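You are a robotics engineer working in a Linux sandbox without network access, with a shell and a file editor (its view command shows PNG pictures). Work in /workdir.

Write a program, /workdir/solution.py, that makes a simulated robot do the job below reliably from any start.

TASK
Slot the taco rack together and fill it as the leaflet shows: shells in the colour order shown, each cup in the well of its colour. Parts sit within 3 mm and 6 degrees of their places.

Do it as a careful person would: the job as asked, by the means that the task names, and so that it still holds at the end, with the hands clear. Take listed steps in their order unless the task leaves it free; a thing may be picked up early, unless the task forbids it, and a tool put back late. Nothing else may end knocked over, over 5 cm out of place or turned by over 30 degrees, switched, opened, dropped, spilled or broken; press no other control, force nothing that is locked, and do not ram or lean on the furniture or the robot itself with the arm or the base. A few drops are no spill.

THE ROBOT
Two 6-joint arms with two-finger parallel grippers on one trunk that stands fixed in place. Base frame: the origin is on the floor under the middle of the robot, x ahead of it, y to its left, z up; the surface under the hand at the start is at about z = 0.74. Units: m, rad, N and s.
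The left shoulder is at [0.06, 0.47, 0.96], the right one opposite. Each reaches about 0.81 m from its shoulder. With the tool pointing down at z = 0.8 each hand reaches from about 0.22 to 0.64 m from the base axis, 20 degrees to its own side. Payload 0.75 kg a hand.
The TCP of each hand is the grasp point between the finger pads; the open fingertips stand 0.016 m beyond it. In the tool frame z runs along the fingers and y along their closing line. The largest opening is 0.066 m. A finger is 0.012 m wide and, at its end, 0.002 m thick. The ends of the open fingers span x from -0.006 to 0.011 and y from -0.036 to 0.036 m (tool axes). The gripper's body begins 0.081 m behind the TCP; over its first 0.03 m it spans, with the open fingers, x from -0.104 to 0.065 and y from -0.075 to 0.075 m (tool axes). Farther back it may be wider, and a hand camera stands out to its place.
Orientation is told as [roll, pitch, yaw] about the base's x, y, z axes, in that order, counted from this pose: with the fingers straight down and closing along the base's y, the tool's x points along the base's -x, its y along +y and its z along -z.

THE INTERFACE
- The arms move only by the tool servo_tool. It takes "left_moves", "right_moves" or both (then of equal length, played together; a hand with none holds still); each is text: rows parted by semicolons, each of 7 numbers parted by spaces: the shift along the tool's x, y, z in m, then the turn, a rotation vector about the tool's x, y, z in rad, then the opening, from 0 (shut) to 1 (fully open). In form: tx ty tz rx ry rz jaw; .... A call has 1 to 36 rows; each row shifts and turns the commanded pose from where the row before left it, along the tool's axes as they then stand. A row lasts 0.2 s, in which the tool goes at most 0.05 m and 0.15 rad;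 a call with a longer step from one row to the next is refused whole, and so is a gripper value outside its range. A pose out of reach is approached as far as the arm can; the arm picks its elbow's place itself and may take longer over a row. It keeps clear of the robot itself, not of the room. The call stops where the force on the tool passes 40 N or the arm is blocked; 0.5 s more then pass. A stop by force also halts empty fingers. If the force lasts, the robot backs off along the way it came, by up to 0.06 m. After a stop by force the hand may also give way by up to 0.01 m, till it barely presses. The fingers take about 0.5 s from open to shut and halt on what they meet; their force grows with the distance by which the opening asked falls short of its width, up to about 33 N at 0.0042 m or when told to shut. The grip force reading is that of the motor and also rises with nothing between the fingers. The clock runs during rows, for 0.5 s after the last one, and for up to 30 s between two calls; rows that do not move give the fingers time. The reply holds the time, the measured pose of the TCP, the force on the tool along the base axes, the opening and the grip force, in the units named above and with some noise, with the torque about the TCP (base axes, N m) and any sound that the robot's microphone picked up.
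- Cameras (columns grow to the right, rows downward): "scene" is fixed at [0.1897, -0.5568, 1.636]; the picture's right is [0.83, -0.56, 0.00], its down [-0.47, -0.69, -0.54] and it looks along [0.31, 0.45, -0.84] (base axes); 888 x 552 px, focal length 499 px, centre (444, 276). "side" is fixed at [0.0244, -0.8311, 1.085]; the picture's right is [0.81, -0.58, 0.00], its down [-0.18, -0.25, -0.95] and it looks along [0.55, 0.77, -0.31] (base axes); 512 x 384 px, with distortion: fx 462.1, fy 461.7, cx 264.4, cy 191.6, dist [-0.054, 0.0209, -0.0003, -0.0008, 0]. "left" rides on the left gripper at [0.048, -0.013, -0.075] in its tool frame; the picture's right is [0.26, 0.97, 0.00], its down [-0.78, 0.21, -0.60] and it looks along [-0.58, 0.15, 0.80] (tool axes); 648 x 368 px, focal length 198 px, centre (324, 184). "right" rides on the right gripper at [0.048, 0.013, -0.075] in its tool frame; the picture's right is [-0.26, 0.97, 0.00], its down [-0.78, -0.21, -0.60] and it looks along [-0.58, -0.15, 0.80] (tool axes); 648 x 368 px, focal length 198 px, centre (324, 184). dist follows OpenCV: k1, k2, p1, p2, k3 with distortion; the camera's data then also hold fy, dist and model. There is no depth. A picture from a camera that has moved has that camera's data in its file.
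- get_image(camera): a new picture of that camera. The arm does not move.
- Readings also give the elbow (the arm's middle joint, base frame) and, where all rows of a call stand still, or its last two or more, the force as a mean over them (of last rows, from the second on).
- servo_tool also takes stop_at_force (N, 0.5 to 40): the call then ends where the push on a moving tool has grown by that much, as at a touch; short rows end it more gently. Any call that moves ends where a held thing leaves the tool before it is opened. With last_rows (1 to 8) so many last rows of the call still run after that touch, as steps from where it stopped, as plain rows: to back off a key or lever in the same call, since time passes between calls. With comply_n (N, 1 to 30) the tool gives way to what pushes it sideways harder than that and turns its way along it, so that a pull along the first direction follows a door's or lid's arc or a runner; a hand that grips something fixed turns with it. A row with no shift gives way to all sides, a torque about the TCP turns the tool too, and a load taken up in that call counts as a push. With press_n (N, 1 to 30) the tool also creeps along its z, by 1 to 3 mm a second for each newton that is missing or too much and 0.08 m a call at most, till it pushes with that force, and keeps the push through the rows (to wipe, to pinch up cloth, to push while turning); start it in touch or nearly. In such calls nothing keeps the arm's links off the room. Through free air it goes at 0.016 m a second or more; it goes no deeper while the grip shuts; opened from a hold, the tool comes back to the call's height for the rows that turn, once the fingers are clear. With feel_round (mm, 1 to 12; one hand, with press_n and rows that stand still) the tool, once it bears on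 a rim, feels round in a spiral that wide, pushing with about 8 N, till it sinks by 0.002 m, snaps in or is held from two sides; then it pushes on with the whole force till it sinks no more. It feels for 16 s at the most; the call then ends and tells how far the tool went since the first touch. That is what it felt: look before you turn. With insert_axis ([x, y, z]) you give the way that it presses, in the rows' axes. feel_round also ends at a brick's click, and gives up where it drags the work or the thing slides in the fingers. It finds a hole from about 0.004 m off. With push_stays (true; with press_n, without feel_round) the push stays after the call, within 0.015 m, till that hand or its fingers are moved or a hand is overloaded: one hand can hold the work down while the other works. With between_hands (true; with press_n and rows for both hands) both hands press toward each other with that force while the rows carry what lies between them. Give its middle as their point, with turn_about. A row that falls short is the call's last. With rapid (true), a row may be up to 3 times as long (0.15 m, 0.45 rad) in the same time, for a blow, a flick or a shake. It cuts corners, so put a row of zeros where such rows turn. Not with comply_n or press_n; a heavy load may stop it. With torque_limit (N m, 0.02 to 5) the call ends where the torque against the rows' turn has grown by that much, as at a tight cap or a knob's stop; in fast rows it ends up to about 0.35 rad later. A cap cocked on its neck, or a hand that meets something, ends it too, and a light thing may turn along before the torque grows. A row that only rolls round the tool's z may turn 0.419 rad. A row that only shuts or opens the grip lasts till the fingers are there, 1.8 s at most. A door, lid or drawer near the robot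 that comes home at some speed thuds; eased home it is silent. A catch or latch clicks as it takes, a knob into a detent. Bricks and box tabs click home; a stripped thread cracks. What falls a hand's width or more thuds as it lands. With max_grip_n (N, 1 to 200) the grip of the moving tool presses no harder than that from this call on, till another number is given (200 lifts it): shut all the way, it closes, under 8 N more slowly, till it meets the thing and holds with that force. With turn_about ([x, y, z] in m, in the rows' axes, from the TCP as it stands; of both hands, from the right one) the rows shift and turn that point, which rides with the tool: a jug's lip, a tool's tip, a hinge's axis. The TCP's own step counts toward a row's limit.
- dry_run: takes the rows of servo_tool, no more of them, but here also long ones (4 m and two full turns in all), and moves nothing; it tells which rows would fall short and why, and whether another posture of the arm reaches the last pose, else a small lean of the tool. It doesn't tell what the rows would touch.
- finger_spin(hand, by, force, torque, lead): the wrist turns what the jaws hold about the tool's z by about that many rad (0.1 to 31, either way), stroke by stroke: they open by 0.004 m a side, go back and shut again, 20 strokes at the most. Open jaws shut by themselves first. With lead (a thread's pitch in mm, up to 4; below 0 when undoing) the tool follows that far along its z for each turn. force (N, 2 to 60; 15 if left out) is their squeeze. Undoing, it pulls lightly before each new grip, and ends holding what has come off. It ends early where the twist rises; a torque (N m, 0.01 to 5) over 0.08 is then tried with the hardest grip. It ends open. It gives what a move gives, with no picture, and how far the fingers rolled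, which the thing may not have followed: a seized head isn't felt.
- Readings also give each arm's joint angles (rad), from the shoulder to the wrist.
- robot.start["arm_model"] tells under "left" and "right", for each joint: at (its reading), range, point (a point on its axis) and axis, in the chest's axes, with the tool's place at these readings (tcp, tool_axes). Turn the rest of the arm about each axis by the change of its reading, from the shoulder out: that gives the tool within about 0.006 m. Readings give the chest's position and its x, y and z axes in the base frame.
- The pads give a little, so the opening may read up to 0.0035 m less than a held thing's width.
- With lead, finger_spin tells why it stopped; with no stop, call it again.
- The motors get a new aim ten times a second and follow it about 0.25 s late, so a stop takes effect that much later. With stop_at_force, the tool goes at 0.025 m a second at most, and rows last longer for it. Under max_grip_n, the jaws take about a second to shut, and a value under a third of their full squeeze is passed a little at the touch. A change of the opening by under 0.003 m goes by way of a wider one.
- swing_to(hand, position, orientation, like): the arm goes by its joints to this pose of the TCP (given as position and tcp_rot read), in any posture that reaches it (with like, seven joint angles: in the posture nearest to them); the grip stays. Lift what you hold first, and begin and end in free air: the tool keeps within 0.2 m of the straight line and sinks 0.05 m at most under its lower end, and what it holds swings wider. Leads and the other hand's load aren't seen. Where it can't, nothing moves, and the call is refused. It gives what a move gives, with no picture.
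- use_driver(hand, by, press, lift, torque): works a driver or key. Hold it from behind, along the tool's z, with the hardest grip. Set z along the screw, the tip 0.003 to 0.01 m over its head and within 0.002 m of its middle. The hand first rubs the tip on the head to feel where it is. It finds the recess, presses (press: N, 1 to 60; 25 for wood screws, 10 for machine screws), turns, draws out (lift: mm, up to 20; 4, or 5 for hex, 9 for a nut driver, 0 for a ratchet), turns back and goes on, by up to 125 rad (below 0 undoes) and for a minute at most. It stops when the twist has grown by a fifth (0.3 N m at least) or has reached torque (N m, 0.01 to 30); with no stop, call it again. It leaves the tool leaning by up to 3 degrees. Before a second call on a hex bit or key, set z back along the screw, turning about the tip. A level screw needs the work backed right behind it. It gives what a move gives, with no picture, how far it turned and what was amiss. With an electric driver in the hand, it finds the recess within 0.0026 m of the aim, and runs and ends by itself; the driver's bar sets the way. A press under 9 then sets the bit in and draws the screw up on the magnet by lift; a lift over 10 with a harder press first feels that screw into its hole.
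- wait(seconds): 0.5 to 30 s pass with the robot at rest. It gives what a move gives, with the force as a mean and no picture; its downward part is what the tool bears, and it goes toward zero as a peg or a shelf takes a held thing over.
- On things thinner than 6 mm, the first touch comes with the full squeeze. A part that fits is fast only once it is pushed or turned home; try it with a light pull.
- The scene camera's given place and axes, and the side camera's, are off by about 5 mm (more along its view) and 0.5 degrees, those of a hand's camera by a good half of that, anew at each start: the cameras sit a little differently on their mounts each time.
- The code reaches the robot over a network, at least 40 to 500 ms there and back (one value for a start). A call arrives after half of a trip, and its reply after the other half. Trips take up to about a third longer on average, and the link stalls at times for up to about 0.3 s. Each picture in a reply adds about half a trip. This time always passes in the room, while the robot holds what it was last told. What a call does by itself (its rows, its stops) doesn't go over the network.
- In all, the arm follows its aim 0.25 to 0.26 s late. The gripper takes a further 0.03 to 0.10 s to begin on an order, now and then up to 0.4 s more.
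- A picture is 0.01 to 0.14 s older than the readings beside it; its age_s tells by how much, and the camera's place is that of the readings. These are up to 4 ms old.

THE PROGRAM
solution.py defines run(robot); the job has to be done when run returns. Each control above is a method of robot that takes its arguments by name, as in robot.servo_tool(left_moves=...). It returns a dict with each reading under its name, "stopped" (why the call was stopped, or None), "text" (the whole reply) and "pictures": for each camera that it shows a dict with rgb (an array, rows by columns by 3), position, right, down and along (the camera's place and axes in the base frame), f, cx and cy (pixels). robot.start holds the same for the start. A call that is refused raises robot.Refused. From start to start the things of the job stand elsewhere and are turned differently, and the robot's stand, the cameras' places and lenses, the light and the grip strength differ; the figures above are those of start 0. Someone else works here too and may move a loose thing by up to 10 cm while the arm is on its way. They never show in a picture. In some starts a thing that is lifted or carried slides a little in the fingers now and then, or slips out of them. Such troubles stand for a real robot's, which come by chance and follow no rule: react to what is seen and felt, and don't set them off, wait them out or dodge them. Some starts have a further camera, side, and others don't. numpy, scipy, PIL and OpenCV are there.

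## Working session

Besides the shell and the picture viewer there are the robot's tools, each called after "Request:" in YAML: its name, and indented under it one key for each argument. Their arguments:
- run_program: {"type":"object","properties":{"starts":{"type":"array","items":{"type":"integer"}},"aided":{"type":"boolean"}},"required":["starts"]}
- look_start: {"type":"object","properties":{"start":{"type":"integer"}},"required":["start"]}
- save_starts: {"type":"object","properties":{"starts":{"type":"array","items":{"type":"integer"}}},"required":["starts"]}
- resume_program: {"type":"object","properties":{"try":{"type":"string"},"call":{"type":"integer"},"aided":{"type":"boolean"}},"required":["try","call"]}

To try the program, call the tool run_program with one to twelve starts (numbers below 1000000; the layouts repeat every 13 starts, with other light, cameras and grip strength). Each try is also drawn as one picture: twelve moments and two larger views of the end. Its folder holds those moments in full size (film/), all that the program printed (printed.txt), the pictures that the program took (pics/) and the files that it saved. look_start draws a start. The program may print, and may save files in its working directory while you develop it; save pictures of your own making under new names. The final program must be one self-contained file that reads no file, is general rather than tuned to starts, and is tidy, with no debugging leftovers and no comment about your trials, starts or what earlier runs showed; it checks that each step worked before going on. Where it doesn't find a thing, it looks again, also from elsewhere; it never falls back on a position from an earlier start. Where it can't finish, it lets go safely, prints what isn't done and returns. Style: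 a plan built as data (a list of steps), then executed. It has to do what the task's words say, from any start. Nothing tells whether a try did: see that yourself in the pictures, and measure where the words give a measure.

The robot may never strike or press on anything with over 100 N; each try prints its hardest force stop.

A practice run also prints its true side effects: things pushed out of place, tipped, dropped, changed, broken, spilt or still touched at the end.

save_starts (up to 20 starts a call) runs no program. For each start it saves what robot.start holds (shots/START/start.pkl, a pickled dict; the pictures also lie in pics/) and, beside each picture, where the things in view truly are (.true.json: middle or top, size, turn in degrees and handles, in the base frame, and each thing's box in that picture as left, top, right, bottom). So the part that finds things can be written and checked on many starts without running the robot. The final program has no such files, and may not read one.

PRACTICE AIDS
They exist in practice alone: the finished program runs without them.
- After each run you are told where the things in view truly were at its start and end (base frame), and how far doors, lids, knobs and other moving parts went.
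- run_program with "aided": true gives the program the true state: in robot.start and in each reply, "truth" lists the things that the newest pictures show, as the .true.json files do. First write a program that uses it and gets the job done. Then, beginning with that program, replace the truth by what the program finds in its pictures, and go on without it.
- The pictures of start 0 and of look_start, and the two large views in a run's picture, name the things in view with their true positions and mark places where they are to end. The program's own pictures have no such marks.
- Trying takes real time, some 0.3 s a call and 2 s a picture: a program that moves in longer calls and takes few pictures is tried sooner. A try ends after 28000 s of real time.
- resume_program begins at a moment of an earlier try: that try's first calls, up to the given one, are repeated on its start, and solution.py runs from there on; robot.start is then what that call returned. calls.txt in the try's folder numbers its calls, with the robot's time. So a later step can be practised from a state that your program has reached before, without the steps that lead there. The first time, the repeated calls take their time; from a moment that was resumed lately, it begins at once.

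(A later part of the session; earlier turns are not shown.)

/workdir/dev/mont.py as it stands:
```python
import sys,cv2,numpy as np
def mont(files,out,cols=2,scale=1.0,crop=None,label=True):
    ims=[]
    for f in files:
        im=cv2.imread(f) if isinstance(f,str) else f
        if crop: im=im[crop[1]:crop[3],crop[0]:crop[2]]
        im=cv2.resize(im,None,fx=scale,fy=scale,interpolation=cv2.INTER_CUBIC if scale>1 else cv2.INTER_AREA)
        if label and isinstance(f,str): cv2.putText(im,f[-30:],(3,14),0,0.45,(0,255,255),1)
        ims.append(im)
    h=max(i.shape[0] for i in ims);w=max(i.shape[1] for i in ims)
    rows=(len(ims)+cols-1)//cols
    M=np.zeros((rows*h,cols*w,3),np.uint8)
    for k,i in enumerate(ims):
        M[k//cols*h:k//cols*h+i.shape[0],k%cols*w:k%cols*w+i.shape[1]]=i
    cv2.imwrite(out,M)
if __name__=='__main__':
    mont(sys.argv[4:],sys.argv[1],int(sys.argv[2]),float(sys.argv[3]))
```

View /workdir/dev/v/a.png

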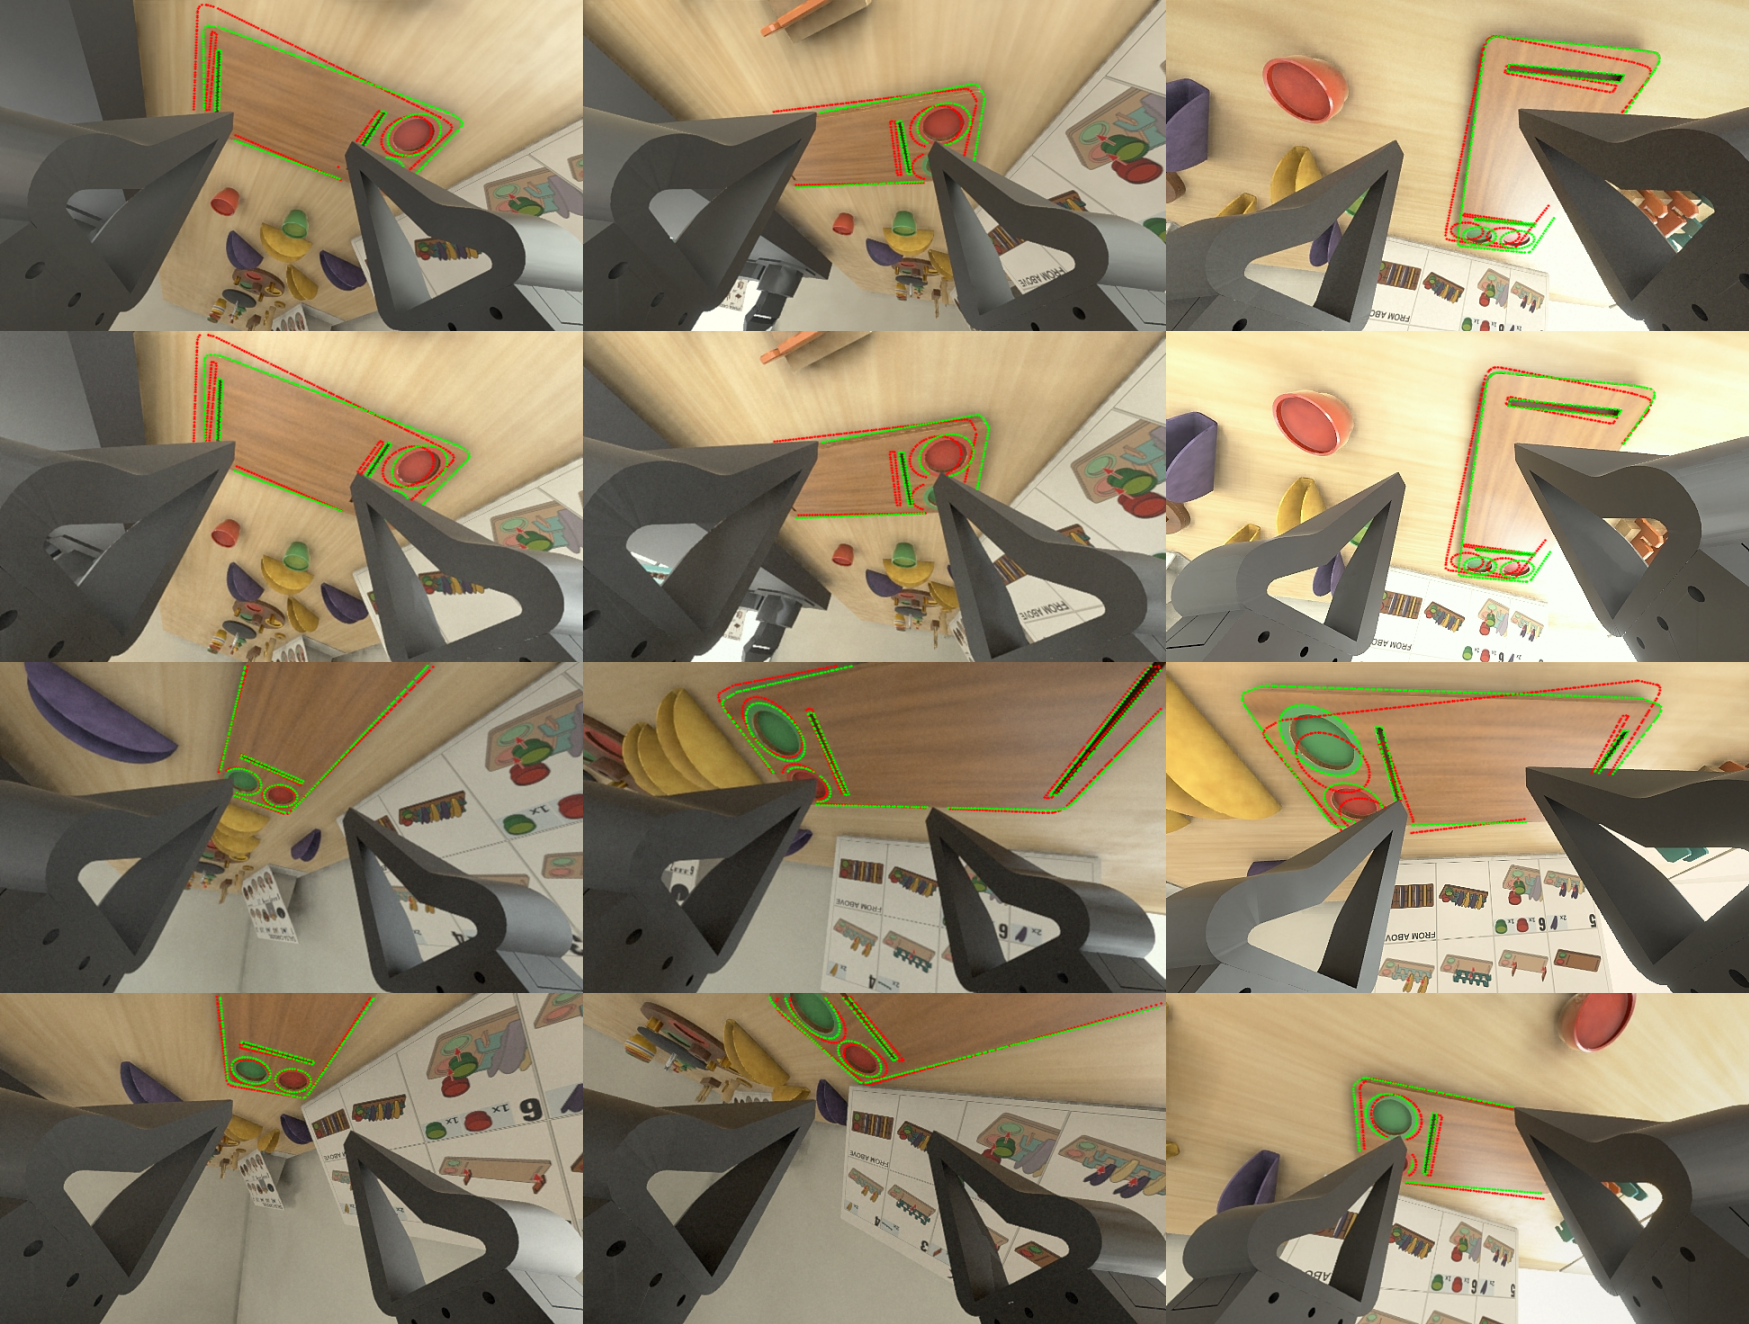

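```bash
cd /workdir && ls -la . dev dev/src runs && wc -l dev/src/*.py dev/*.py && cat dev/src/a_geo.py dev/src/b_shape.py dev/src/c_kit.py
```

```text
.:
total 36
drwxr-xr-x  7 agent agent 4096 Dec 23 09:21 .
drwxr-xr-x 22 root  root  4096 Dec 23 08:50 ..
drwxr-xr-x  4 agent agent 4096 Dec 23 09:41 dev
drwxr-xr-x  2 agent agent 4096 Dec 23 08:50 pics
drwxr-xr-x  9 agent agent 4096 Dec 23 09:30 runs
drwxr-xr-x 35 agent agent 4096 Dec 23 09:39 shots
-rw-r--r--  1 agent agent 4413 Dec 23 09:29 solution.py
drwxr-xr-x  3 agent agent 4096 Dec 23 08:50 start0

dev:
total 104
drwxr-xr-x 4 agent agent  4096 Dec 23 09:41 .
drwxr-xr-x 7 agent agent  4096 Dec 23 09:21 ..
-rw-r--r-- 1 agent agent  2001 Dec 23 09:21 base.py
-rw-r--r-- 1 agent agent 64452 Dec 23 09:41 fits.pkl
-rw-r--r-- 1 agent agent   866 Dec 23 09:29 kin.py
-rw-r--r-- 1 agent agent  1425 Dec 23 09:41 lib.py
-rw-r--r-- 1 agent agent   816 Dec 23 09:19 mont.py
-rw-r--r-- 1 agent agent  1082 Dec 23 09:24 rect.py
drwxr-xr-x 2 agent agent  4096 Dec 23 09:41 src
-rw-r--r-- 1 agent agent  1578 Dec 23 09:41 t1.py
drwxr-xr-x 2 agent agent  4096 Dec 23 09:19 v

dev/src:
total 36
drwxr-xr-x 2 agent agent  4096 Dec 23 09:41 .
drwxr-xr-x 4 agent agent  4096 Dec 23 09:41 ..
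-rw-r--r-- 1 agent agent  2329 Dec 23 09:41 a_geo.py
-rw-r--r-- 1 agent agent  4853 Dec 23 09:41 b_shape.py
-rw-r--r-- 1 agent agent  2338 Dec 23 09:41 c_kit.py
-rw-r--r-- 1 agent agent 11468 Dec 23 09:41 d_vision.py

runs:
total 36
drwxr-xr-x 9 agent agent 4096 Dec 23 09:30 .
drwxr-xr-x 7 agent agent 4096 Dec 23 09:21 ..
drwxr-xr-x 3 agent agent 4096 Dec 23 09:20 002_start7
drwxr-xr-x 4 agent agent 4096 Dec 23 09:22 003_start7
drwxr-xr-x 4 agent agent 4096 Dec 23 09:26 004_start6
drwxr-xr-x 4 agent agent 4096 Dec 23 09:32 005_start19
drwxr-xr-x 4 agent agent 4096 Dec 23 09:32 005_start20
drwxr-xr-x 4 agent agent 4096 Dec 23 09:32 005_start5
drwxr-xr-x 4 agent agent 4096 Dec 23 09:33 005_start7
   92 dev/src/a_geo.py
   98 dev/src/b_shape.py
   60 dev/src/c_kit.py
  211 dev/src/d_vision.py
   37 dev/base.py
   15 dev/kin.py
   25 dev/lib.py
   17 dev/mont.py
   19 dev/rect.py
   24 dev/t1.py
  598 total
import itertools
from collections import namedtuple

import cv2
import numpy as np

# ---------------------------------------------------------------- geometry

X, Y, Z = np.eye(3)
MM = 1e-3
DEG = np.pi / 180


def turn(vector):
    """The rotation matrix of a rotation vector."""
    return cv2.Rodrigues(np.asarray(vector, float))[0]


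def turn_of(rotation):
    """The rotation vector of a rotation matrix."""
    axis = (rotation - rotation.T)[[2, 0, 1], [1, 2, 0]] / 2
    sine, cosine = np.linalg.norm(axis), (np.trace(rotation) - 1) / 2
    if cosine < -0.9:
        return cv2.Rodrigues(rotation)[0].ravel()
    return axis * np.arctan2(sine, cosine) / max(sine, 1e-12)


def frame(position=(0, 0, 0), rotation=None):
    pose = np.eye(4)
    pose[:3, 3] = position
    if rotation is not None:
        pose[:3, :3] = rotation
    return pose


def flat(x, y, z, yaw):
    return frame((x, y, z), turn(Z * yaw))


def inverse(pose):
    return frame(-pose[:3, :3].T @ pose[:3, 3], pose[:3, :3].T)


def carry(pose, points):
    return np.asarray(points) @ pose[:3, :3].T + pose[:3, 3]


def nudged(pose, step):
    """The pose shifted by step[:3] and turned by step[3:] about its own origin, in world axes."""
    return frame(pose[:3, 3] + step[:3], turn(step[3:]) @ pose[:3, :3])


def raised(pose, height):
    return frame(Z * height) @ pose


def gap(start, end):
    """The step that nudges start onto end."""
    return np.r_[end[:3, 3] - start[:3, 3], turn_of(end[:3, :3] @ start[:3, :3].T)]


def between(start, end, share):
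    return nudged(start, gap(start, end) * share)


def yaw_of(pose):
    return np.arctan2(pose[1, 0], pose[0, 0])


def lean_of(pose):
    return np.arccos(np.clip(pose[2, 2], -1, 1))


def wrap(angle, period=2 * np.pi):
    return (angle + period / 2) % period - period / 2


def unit(vectors):
    return vectors / np.maximum(np.linalg.norm(vectors, axis=-1, keepdims=True), 1e-12)


def norm(vector):
    return float(np.linalg.norm(vector))


def freedom(body, pivot, sizes):
    """Steps of a body (as columns) that come of shifts and turns of given sizes in the pivot's frame."""
    axes = pivot[:3, :3]
    steps = np.zeros((6, 6))
    steps[:3, :3] = steps[3:, 3:] = axes
    steps[:3, 3:] = np.cross(axes.T, body[:3, 3] - pivot[:3, 3]).T
    return steps * np.asarray(sizes)


# ---------------------------------------------------------------- shapes

class Shape:
    """A solid as polygons, with marks spaced along the edges that a camera can make out.

    A mark holds a point, the edge's direction, the normals of the faces on its two sides,
    the way out of its colour, and whether it shows even where it is no silhouette.
    """

    def __init__(self, faces, tone=None, lines=(), spacing=1.5 * MM, creases=True):
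        faces = [np.asarray(face, float) for face in faces]
        normals = [unit(np.cross(face, np.roll(face, -1, 0)).sum(0)) for face in faces]
        self.corners = np.unique(np.vstack(faces).round(6), axis=0)
        self.triangles = np.array([face[[0, i, i + 1]] for face in faces for i in range(1, len(face) - 1)])
        self.fans = np.array([len(face) - 2 for face in faces])
        self.normals = np.array(normals)
        self.radius = np.linalg.norm(self.corners, axis=1).max()
        sides = {}
        for face, normal in zip(faces, normals):
            for a, b in zip(face, np.roll(face, -1, 0)):
                key = tuple(sorted((tuple(a.round(6)), tuple(b.round(6)))))
                sides.setdefault(key, []).append(normal)
        edges = [(a, b, n[0], n[1], unit(n[0] + n[1]), creases and n[0] @ n[1] < 0.5, tone, False)
                 for (a, b), n in sides.items() if tone and len(n) == 2 and n[0] @ n[1] < 0.99999]
        edges += [(a, b, normal, normal, unit(np.cross(np.subtract(b, a), normal)), True, colour, True)
                  for a, b, normal, colour in lines]
        marks = []
        for a, b, *rest in edges:
            a, b = np.array(a), np.array(b)
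            count = max(1, int(round(norm(b - a) / spacing)))
            marks += [(a + (b - a) * (i + 0.5) / count, (b - a) / count, *rest) for i in range(count)]
        columns = [np.array(column) for column in zip(*marks)] or [np.zeros((0, 3))] * 5 + [np.zeros(0, bool)] * 3
        self.point, self.along, self.left, self.right, self.out, self.crease, self.tone, self.painted = columns


def prism(outline, low, high, axes=(X, Y, Z)):
    """The faces of an anticlockwise outline drawn out along the third axis."""
    under, over = (np.c_[outline, np.full(len(outline), level)] @ np.array(axes) for level in (low, high))
    walls = [[under[i - 1], under[i], over[i], over[i - 1]] for i in range(len(outline))]
    return [under[::-1], over] + walls


def plate(half, tone):
    """A flat part on edge, from the right half of its outline in mm; its origin is mid-bottom."""
    outline = np.vstack([half, np.array(half)[::-1] * [-1, 1]]) * MM
    return Shape(prism(outline, -PLATE / 2, PLATE / 2, (X, Z, -Y)), tone)


def skin(rings):
    """The faces that join rings of points, each anticlockwise seen from the next."""
    faces = [[a[i - 1], a[i], b[i], b[i - 1]] for a, b in zip(rings, rings[1:]) for i in range(len(a))]
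    return faces + [rings[0][::-1], rings[-1]]


def circle(radius, centre=(0, 0), count=48):
    angles = np.arange(count) * 2 * np.pi / count
    return np.c_[np.cos(angles), np.sin(angles)] * radius + centre


def oblong(length, width, centre=(0, 0)):
    return np.array([(1, -1), (1, 1), (-1, 1), (-1, -1)]) * (length / 2, width / 2) + centre


def at_height(outline, height):
    return np.c_[outline, np.full(len(outline), height)]


def drawn(outline, height, tone):
    """The lines round a level patch of one colour."""
    points = at_height(outline, height)
    return [(a, b, Z, tone) for a, b in zip(points, np.roll(points, -1, 0))]


def hidden(eye, points, bodies, slack=1.2 * MM):
    """Which points lie behind one of the bodies, given as (shape, pose), seen from the eye."""
    rays = points - eye
    lengths = np.linalg.norm(rays, axis=1)
    rays = rays / lengths[:, None]
    covered = np.zeros(len(points), bool)
    for shape, pose in bodies:
        centre = pose[:3, 3] - eye
        near = np.flatnonzero(~covered & (centre @ centre - (rays @ centre) ** 2 < shape.radius ** 2))
        local_eye = carry(inverse(pose), eye)
        firsts = np.cumsum(shape.fans) - shape.fans
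        depths = ((shape.triangles[firsts, 0] - local_eye) * shape.normals).sum(1)
        front = depths < 0
        if not len(near) or not front.any():
            continue
        local = rays[near] @ pose[:3, :3]
        corners = shape.triangles[np.repeat(front, shape.fans)] - local_eye
        signs = [local @ np.cross(corners[:, i - 1], corners[:, i]).T > 0 for i in range(3)]
        inside = ((signs[0] == signs[1]) & (signs[1] == signs[2])).astype(np.uint8)
        inside = np.add.reduceat(inside, np.cumsum(shape.fans[front]) - shape.fans[front], axis=1) % 2 == 1
        slopes = np.minimum(local @ shape.normals[front].T, -1e-9)
        covered[near] = (inside & (depths[front] / slopes < lengths[near, None] - slack)).any(1)
    return covered


# ---------------------------------------------------------------- the kit, measured in m or mm

TABLE = 0.74
PLATE = 5 * MM
BOARD_SIZE = (0.340, 0.146, 0.018)
BOARD_TOP = BOARD_SIZE[2]
SLOTS = (-0.149, 0.077)
SLOT_SIZE = (6 * MM, 0.102)
WELLS = {'red': (0.1285, 0.035), 'green': (0.1285, -0.035)}
WELL_RADIUS = 0.024
RING_RADIUS = 0.0305


def make_board():
    length, width, _ = BOARD_SIZE
    bend = 0.010
    quarters = circle(bend, count=16)
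    outline = np.vstack([np.roll(quarters, 4 - 4 * i, 0)[:5] + corner
                         for i, corner in enumerate(oblong(length - 2 * bend, width - 2 * bend))])
    lines = []
    for x in SLOTS:
        lines += drawn(oblong(*SLOT_SIZE, (x, 0)), BOARD_TOP, 'dark')
    for colour, centre in WELLS.items():
        lines += drawn(circle(RING_RADIUS, centre), BOARD_TOP, colour)
    return Shape(prism(outline, 0, BOARD_TOP), 'wood', lines, creases=False)


def make_cup(tone):
    profile = [(22, 0), (28, 36), (28, 40)]
    return Shape(skin([at_height(circle(r * MM), z * MM) for r, z in profile]), tone)


def make_shell(tone):
    rings = []
    for angle in np.linspace(0, np.pi, 25):
        x, z = -68 * np.cos(angle), 10 + 51 * np.sin(angle)
        y = 11 + 7 * np.sin(angle)
        rings.append(np.array([(x, -8, 0), (x, 8, 0), (x, y, z), (x, y - 3, z), (x, 6, 3), (x, -6, 3),
                               (x, 3 - y, z), (x, -y, z)]) * MM)
    return Shape(skin(rings), tone, creases=False)


BOARD = make_board()
FOOT = plate([(50, 0), (50, 38), (46, 42), (33.75, 42), (33.75, 24), (27.25, 24), (27.25, 42)], 'orange')
RAIL = plate([(109.5, 0), (109.5, 14), (116.5, 14), (116.5, 0), (127, 0), (127, 40), (123, 44), (92, 44), (87, 14),
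              (63, 14), (58, 44), (42, 44), (37, 14), (13, 14), (8, 44)], 'teal')
HOLDER = Shape(prism(oblong(0.080, 0.137), 0, 0.022))


def make_finger(side):
    """A finger, a little oversize, with its inner face in the plane y = 0."""
    sections = [(18, -7, 9, 3), (-38, -14, 21, 25), (-44, -15, 29, 27), (-60, -18, 33, 28), (-72, -18, 28, 45)]
    rings = [np.array([(back, -1, z), (back, thick, z), (front, thick, z), (front, -1, z)]) * [1, side, 1] * MM
             for z, back, front, thick in sections]
    return Shape(skin([ring[::side] for ring in rings]))


FINGERS = {side: make_finger(side) for side in (1, -1)}
```

```bash
cd /workdir && cat dev/src/d_vision.py dev/lib.py dev/kin.py dev/base.py dev/t1.py
```

```text
# ---------------------------------------------------------------- pictures

TABLE_COLOUR = np.array([1.2, 1.0, 0.69])
# hue, its tolerance in degrees, and the saturations at which a tone begins and is certain
TONES = {'red': (0, 14, 0.15, 0.3), 'green': (115, 50, 0.1, 0.25), 'teal': (180, 30, 0.15, 0.3),
         'purple': (268, 45, 0.1, 0.22), 'yellow': (42, 10, 0.55, 0.68), 'orange': (17, 10, 0.6, 0.72),
         'wood': (21, 9, 0.1, 0.2)}


def ramp(value, low, high):
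    return np.clip((value - low) / (high - low), 0, 1)


def lookup(image, pixels):
    """The image's values at pixel positions of any array shape."""
    grid = (pixels - 0.5).astype(np.float32).reshape(len(pixels), -1, 2)
    values = cv2.remap(image, grid, None, cv2.INTER_LINEAR, borderMode=cv2.BORDER_REPLICATE)
    return values.reshape(pixels.shape[:-1] + image.shape[2:])


def camera_pose(data):
    axes = np.array([data['right'], data['down'], data['along']]).T
    u, _, v = np.linalg.svd(axes)
    return frame(data['position'], u @ v)


class Picture:
    """One camera picture, white-balanced, with the camera's pose and what may hide things in it."""

    def __init__(self, data, pose, gain=(1, 1, 1), blockers=()):
        rgb = np.asarray(data['rgb'])
        self.f, self.centre = data['f'], np.array([data['cx'], data['cy']])
        if 'dist' in data:
            lens = [np.array([[self.f, 0, data['cx']], [0, fy, data['cy']], [0, 0, 1]])
                    for fy in (data.get('fy', self.f), self.f)]
            rgb = cv2.undistort(rgb, lens[0], np.asarray(data['dist'], float), None, lens[1])
        self.pose, self.blockers = pose, list(blockers)
        self.size = np.array(rgb.shape[1::-1])
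        self.rgb = rgb.astype(np.float32) * np.float32(gain) / 255
        self.maps = {}

    def project(self, points):
        local = carry(inverse(self.pose), points)
        return self.centre + self.f * local[..., :2] / np.maximum(local[..., 2:], 0.01)

    def rays(self, pixels):
        return unit(np.c_[(pixels - self.centre) / self.f, np.ones(len(pixels))]) @ self.pose[:3, :3].T

    def on_level(self, pixels, height):
        rays, eye = self.rays(np.atleast_2d(pixels)), self.pose[:3, 3]
        return eye + rays * (height - eye[2]) / np.minimum(rays[:, 2:], -1e-3)

    def shows(self, points, others=(), margin=4):
        pixels = self.project(points)
        inside = ((pixels > margin) & (pixels < self.size - margin)).all(1)
        inside &= (points - self.pose[:3, 3]) @ self.pose[:3, 2] > 0.02
        inside[inside] = ~hidden(self.pose[:3, 3], points[inside], self.blockers + list(others))
        return inside

    def table_gain(self):
        """The white balance that gives the table top its known colour."""
        spots = np.array([(x, y, TABLE) for x in np.arange(0.22, 0.62, 0.01) for y in np.arange(-0.5, 0.45, 0.01)])
        colours = lookup(self.rgb, self.project(spots[self.shows(spots)]))
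        colours = colours[(colours[:, 0] > 1.2 * colours[:, 2]) & (colours[:, 1] > 0.2) & (colours.max(1) < 0.97)]
        if len(colours) < 50:
            return np.ones(3)
        return TABLE_COLOUR / np.median(colours / colours[:, 1:2], 0)

    def tone(self, name, blur=0):
        """How much each pixel is of the named colour, from 0 to 1."""
        if (name, blur) not in self.maps:
            self.maps[name, blur] = cv2.GaussianBlur(self.tone(name), (0, 0), blur) if blur else self.classify(name)
        return self.maps[name, blur]

    def classify(self, name):
        if 'hsv' not in self.maps:
            self.maps['hsv'] = cv2.split(cv2.cvtColor(cv2.GaussianBlur(self.rgb, (0, 0), 0.7), cv2.COLOR_RGB2HSV))
        hue, saturation, value = self.maps['hsv']
        if name == 'dark':
            around = cv2.morphologyEx(value, cv2.MORPH_CLOSE, np.ones((17, 17)))
            return ramp(1 - value / (around + 0.01), 0.15, 0.45)
        middle, tolerance, faint, full = TONES[name]
        return (ramp(abs(wrap(hue - middle, 360)), 1.3 * tolerance, 0.7 * tolerance)
                * ramp(saturation, faint, full) * ramp(saturation * value, 0.02, 0.045)).astype(np.float32)


# ---------------------------------------------------------------- fitting shapes to pictures

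Marks = namedtuple('Marks', 'point along out tone outline')
Fit = namedtuple('Fit', 'pose support count spread')


def visible_marks(picture, parts, pose, others=(), pitch=3.0):
    """The marks of a rigid group of parts, (shape, place in the group), that the picture should show."""
    bodies = [(shape, pose @ place) for shape, place in parts]
    found = []
    for (shape, place), (_, body) in zip(parts, bodies):
        sight = carry(inverse(body), picture.pose[:3, 3]) - shape.point
        left, right = (sight * shape.left).sum(1) > 0, (sight * shape.right).sum(1) > 0
        index = np.flatnonzero((left != right) | (left & shape.crease))
        points = carry(body, shape.point[index])
        lengths = np.linalg.norm(picture.project(carry(body, shape.point[index] + shape.along[index]))
                                 - picture.project(points), axis=1)
        keep = np.diff(np.floor(np.cumsum(np.minimum(lengths / pitch, 1))), prepend=0) > 0
        keep[keep] = picture.shows(points[keep], bodies + list(others))
        index = index[keep]
        found.append((carry(place, shape.point[index]), unit(shape.along[index]) @ place[:3, :3].T,
                      shape.out[index] @ place[:3, :3].T, shape.tone[index],
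                      (left != right)[index] | shape.painted[index]))
    return Marks(*(np.concatenate(column) for column in zip(*found)))


def cast(picture, marks, pose):
    """Where the marks fall in the picture, and their outward normals there."""
    pixels = picture.project(carry(pose, marks.point))
    along = unit(picture.project(carry(pose, marks.point + 0.2 * MM * marks.along)) - pixels)
    normals = along[:, ::-1] * [1, -1]
    out = picture.project(carry(pose, marks.point + 0.2 * MM * marks.out)) - pixels
    return pixels, normals * np.where((normals * out).sum(1, keepdims=True) < 0, -1, 1)


def contrast(picture, marks, pixels, normals, reach):
    """How much more each outline mark has its colour just inside than just outside; pixels may hold many guesses."""
    scores = np.zeros(pixels.shape[:-1])
    for name in set(marks.tone[marks.outline]):
        chosen = marks.outline & (marks.tone == name)
        image, at, step = picture.tone(name, reach * 0.6), pixels[..., chosen, :], normals[chosen] * reach
        inner, outer = lookup(image, at - step), lookup(image, at + step)
        scores[..., chosen] = inner - outer if name != 'dark' else lookup(image, at) - lookup(image, at + 3 * step)
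    return scores * ((pixels > 0) & (pixels < picture.size)).all(-1)


def search(picture, parts, pose, slack, others=(), rng=None):
    """A rough fit by colour: guesses drawn within the slack close in on the best outline."""
    rng = rng or np.random.default_rng(0)
    mean, spread = np.zeros(slack.shape[1]), np.eye(slack.shape[1])
    for reach in (6, 5, 4, 3, 2, 2, 1.5, 1.5):
        here = nudged(pose, slack @ mean)
        marks = visible_marks(picture, parts, here, others, pitch=6.0)
        if marks.outline.sum() < 5:
            return here
        guesses = mean + rng.standard_normal((500, len(mean))) @ spread.T
        steps = guesses @ slack.T
        offsets = marks.point @ pose[:3, :3].T
        angles = np.linalg.norm(steps[:, 3:], axis=1)[:, None, None] + 1e-9
        axes = steps[:, None, 3:] / angles
        swing = np.cross(axes, offsets)
        points = offsets + np.sin(angles) * swing + (1 - np.cos(angles)) * np.cross(axes, swing)
        pixels = picture.project(points + pose[:3, 3] + steps[:, None, :3])
        scores = contrast(picture, marks, pixels, cast(picture, marks, here)[1], reach).sum(1) / marks.outline.sum()
        best = guesses[np.argsort(0.004 * (guesses ** 2).sum(1) - scores)[:25]]
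        mean = best[:10].mean(0)
        spread = np.linalg.cholesky(np.cov(best.T) * 1.2 + 0.15 * spread @ spread.T)
    return nudged(pose, slack @ mean)


def edge_offsets(picture, marks, pixels, normals, reach):
    """How far along its normal each mark's edge lies in the picture, and how clear it is."""
    offsets = np.arange(-reach - 2, reach + 2.1, 0.5)
    line = pixels[:, None] + normals[:, None] * offsets[:, None]
    across = normals[:, None, ::-1] * [1, -1]
    colour = sum(lookup(picture.rgb, line + across * k) for k in (-1, 0, 1)) / 3
    slope = colour[:, 2:] - colour[:, :-2]
    grey = slope.mean(2)
    strength = np.sqrt(grey ** 2 + 3 * ((slope - grey[..., None]) ** 2).sum(2))
    strength /= colour.mean((1, 2))[:, None] + 0.1
    favour = np.ones_like(strength)
    for name in set(marks.tone[marks.outline]):
        chosen = marks.outline & (marks.tone == name)
        tone = lookup(picture.tone(name), line[chosen])
        drop = np.pad(tone[:, :-6] - tone[:, 6:], ((0, 0), (2, 2)), 'edge')
        favour[chosen] = (0.3 + ramp(drop, -0.1, 0.6)) * ((grey[chosen] > 0) if name == 'dark' else drop > -0.2)
    peaks = (strength[:, 1:-1] >= strength[:, :-2]) & (strength[:, 1:-1] > strength[:, 2:])
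    score = (np.sqrt(strength) * favour)[:, 1:-1] * peaks * np.exp(-0.5 * (offsets[2:-2] / reach) ** 2)
    rows, best = np.arange(len(pixels)), score.argmax(1) + 1
    before, peak, after = (strength[rows, best + k] for k in (-1, 0, 1))
    shift = np.clip(0.25 * (before - after) / np.minimum(before - 2 * peak + after, -1e-6), -0.3, 0.3)
    return offsets[best + 1] + shift, ramp(peak, 0.015, 0.08) * np.minimum(favour[rows, best], 1) * peaks[rows, best - 1]


def edge_terms(picture, marks, pose, reach):
    """For each mark: how a step of the pose moves it across its edge, its offset from it, and its weight."""
    pixels, normals = cast(picture, marks, pose)
    offsets, weights = edge_offsets(picture, marks, pixels, normals, reach)
    points = carry(pose, marks.point)
    depths = (points - picture.pose[:3, 3]) @ picture.pose[:3, 2]
    pull = np.c_[normals * picture.f, -(normals * (pixels - picture.centre)).sum(1)] / depths[:, None]
    pull = pull @ picture.pose[:3, :3].T
    return np.c_[pull, np.cross(points - pose[:3, 3], pull)], offsets, weights * np.where(marks.outline, 1, 0.3)


def refine(picture, parts, prior, slack, start=None, others=(), reaches=(5, 4, 3, 2, 2, 1.5)):
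    """A fine fit to the picture's edges; the prior pose may be off by the columns of slack."""
    pose = prior if start is None else start
    u, sizes, _ = np.linalg.svd(slack, full_matrices=False)
    stiffness = u @ np.diag(1 / (sizes ** 2 + 1e-10)) @ u.T + 1e10 * (np.eye(6) - u @ u.T)
    for reach in reaches:
        marks = visible_marks(picture, parts, pose, others)
        if len(marks.point) < 8:
            return Fit(pose, 0.0, 0, slack @ slack.T)
        slopes, offsets, weights = edge_terms(picture, marks, pose, reach)
        step, scale = np.zeros(6), max(0.5, reach / 3)
        for _ in range(4):
            trust = weights / (1 + ((offsets - slopes @ step) / scale) ** 2) ** 2
            normal = (slopes.T * trust) @ slopes + stiffness
            step = np.linalg.solve(normal, slopes.T @ (trust * offsets) + stiffness @ gap(pose, prior))
        pose = nudged(pose, step)
    agrees = ((abs(offsets - slopes @ step) < 1.0) & (weights > 0.2))[marks.outline]
    return Fit(pose, float(agrees.mean()) if len(agrees) else 0.0, int(agrees.sum()), np.linalg.inv(normal))
import glob,pickle,sys,time,json
sys.path.insert(0,'/workdir/dev')
for _f in sorted(glob.glob('/workdir/dev/src/*.py')): exec(compile(open(_f).read(),_f,'exec'))
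from mont import mont
np.set_printoptions(linewidth=220,suppress=True,precision=2)
from scipy.spatial.transform import Rotation as Rot
def rpy(a): return Rot.from_euler('xyz',a).as_matrix()@np.diag([-1.,1,-1])
def overlay(pic,groups,k=2,crop=None,others=()):
    im=(np.clip(pic.rgb[...,::-1],0,1)**0.8*255).astype(np.uint8)
    im=cv2.resize(im,None,fx=k,fy=k,interpolation=cv2.INTER_CUBIC)
    for parts,pose,col in groups:
        m=visible_marks(pic,parts,pose,others)
        if len(m.point)==0: continue
        px,n=cast(pic,m,pose)
        for p,o in zip(px,m.outline): cv2.circle(im,(int((p[0]*k-.5)*16),int((p[1]*k-.5)*16)),12 if o else 8,col if o else (255,255,0),-1,cv2.LINE_AA,4)
    if crop is not None: im=im[int(crop[1]*k):int(crop[3]*k),int(crop[0]*k):int(crop[2]*k)]
    return im
def mount_of(start,h):
    m=start['arm_model'][h]; u,_,v=np.linalg.svd(np.array(m['tool_axes']).T)
    return inverse(frame(start[h+'_position'],u@v))@camera_pose(start['pictures'][h])
def fingers(tool,w): return [(FINGERS[s],tool@frame((0,s*w/2,0))) for s in(1,-1)]
def tpose(t):
    n=t['name']; y=t['yaw']*DEG+(np.pi/2 if n in('cross foot','taco shell','slotted holder') else 0)
    return flat(t['centre'][0],t['centre'][1],t['foot_top_z'][0],y)
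I4=np.eye(4)
import numpy as np
from scipy.spatial.transform import Rotation as Rot
L1,L2,L3,OFF=0.30585,0.300,0.1997,0.1962
SH={'left':np.array([0.06,0.47,0.96]),'right':np.array([0.06,-0.47,0.96])}
def Rz(a): c,s=np.cos(a),np.sin(a); return np.array([[c,-s,0],[s,c,0],[0,0,1]])
def Ry(a): c,s=np.cos(a),np.sin(a); return np.array([[c,0,s],[0,1,0],[-s,0,c]])
def fk(h,q):
    A=Rz(q[0]); F=A@Ry(q[1]+q[2]); R=F@Rz(q[3])@Ry(q[4])@Rz(q[5])
    return SH[h]+L1*(A@Ry(q[1]+OFF))[:,2]+L2*F[:,2]+L3*R[:,2],R
def ik(h,p,R):
    w=p-L3*R[:,2]-SH[h]; d=np.linalg.norm(w); q0=np.arctan2(w[1],w[0])
    b=np.arccos(np.clip((d*d-L1*L1-L2*L2)/(2*L1*L2),-1,1))
    q1=np.arctan2(np.hypot(w[0],w[1]),w[2])-np.arctan2(L2*np.sin(b),L1+L2*np.cos(b))-OFF
    q2=b+OFF; W=(Rz(q0)@Ry(q1+q2)).T@R
    return np.array([q0,q1,q2,np.arctan2(W[1,2],W[0,2]),np.arccos(W[2,2]),np.arctan2(W[2,1],-W[2,0])])
import numpy as np, cv2, pickle, time
from scipy.spatial.transform import Rotation as Rot
R0=np.diag([-1.,1,-1])
def rpy(a): return Rot.from_euler('xyz',a).as_matrix()@R0
def rv(R): return Rot.from_matrix(R).as_rotvec()
def ex(v): return Rot.from_rotvec(v).as_matrix()
def down(yaw): return rpy([0,0,yaw])
LOG=[]
class X:
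    def __init__(s,robot):
        s.r=robot; s.last=robot.start; s.cmd={h:s.pose(h) for h in('left','right')}; s.jaw={'left':1.,'right':1.}
    def pose(s,h): return np.array(s.last[h+'_position']),rpy(s.last[h+'_tcp_rot'])
    def rows(s,h,p,R,jaw=None,step=0.03,rstep=0.12):
        p0,R0_=s.cmd[h]; w=rv(R0_.T@R)
        n=int(max(1,np.ceil(np.linalg.norm(p-p0)/step),np.ceil(np.linalg.norm(w)/rstep)))
        if jaw is not None: s.jaw[h]=jaw
        out=[]
        for i in range(n):
            Ri=R0_@ex(w*i/n)
            out.append(list(Ri.T@(p-p0)/n)+list(w/n)+[s.jaw[h]])
        s.cmd[h]=(np.array(p),R)
        return out
    def send(s,h,rows,tag='',**k):
        t=time.time()
        r=s.r.servo_tool(**{h+'_moves':';'.join(' '.join('%.6f'%x for x in row) for row in rows)},**k)
        s.last=r; p,R=s.pose(h)
        print(tag,h,'t %.1f'%r['clock'],'p',np.round(p,4),'err mm',np.round((p-s.cmd[h][0])*1e3,1),'deg',np.round(np.degrees(rv(R@s.cmd[h][1].T)),2),'F',r[h+'_force'],'w',r[h+'_width'],r[h+'_finger_force'],r['stopped'],list(r.get('pictures',{})),'%.1fs'%(time.time()-t))
        LOG.append(dict(tag=tag,h=h,cmd=s.cmd[h],r={k:v for k,v in r.items() if k!='pictures'}))
        return r
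    def go(s,h,p,R,jaw=None,tag='',step=0.03,still=0,**k):
        rows=s.rows(h,np.array(p,float),R,jaw,step)
        rows+=[[0]*6+[s.jaw[h]]]*still
        return s.send(h,rows,tag,**k)
    def pic(s,c,tag=''):
        r=s.r.get_image(camera=c); LOG.append(dict(tag=tag,cam=c,r=r)); return r
    def save(s): pickle.dump(LOG,open('log.pkl','wb'))
def things(r,name): return [t for t in r['truth'] if t['name']==name] if isinstance(r['truth'],list) else r['truth']
exec(open('/workdir/dev/lib.py').read())
for s in range(0,33):
    d=pickle.load(open(f'shots/{s}/start.pkl','rb'))
    if s<3: print(s,mount_of(d,'left')[:3].T.ravel()*1e3,mount_of(d,'right')[:3].T.ravel()*1e3)
    if any('dist' in d['pictures'][c] for c in('scene','left','right')) or 'side' not in d['pictures']: print(s,{c:'dist' in p for c,p in d['pictures'].items()})
ims=[];D=[]
for s in (7,20,19,5):
    L=pickle.load(open(f'runs/005_start{s}/log.pkl','rb')); st=L[0]['r']
    B=tpose([t for t in st['truth'] if t['name']=='taco board'][0])
    for h in('left','right'):
        Mn=mount_of(st,h); P=st['pictures'][h]; c=camera_pose(P)
        g=Picture(P,c,blockers=fingers(c@inverse(Mn),0.066)).table_gain(); print(s,h,g)
        for e in L:
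            if e.get('cam')!=h or e['tag']!='view': continue
            P=e['r']['pictures'][h]; c=camera_pose(P); tool=c@inverse(Mn)
            pic=Picture(P,c,g,fingers(tool,0.066)); t=time.time()
            sl=freedom(B,tool,[.007]*3+[3*DEG]*3)
            a=search(pic,[(BOARD,I4)],B,sl); f=refine(pic,[(BOARD,I4)],B,sl,a)
            true=B@inverse(f.pose)@tool; d=gap(tool,true)
            print('  p',tool[:3,3],'err mm',d[:3]*1e3,'deg',d[3:]/DEG,'tool-frame',tool[:3,:3].T@d[3:]/DEG,'sup %.2f %d'%(f.support,f.count),'%.2fs'%(time.time()-t)) if s in(7,19) else 0
            D.append((s,h,tool,f,B))
            ims.append(overlay(pic,[([(BOARD,I4)],B,(0,0,255)),([(BOARD,I4)],f.pose,(0,255,0))],1))
pickle.dump([(s,h,t,tuple(f),B) for s,h,t,f,B in D],open('dev/fits.pkl','wb'))
mont(ims[::8],'dev/v/a.png',3,0.9)
```

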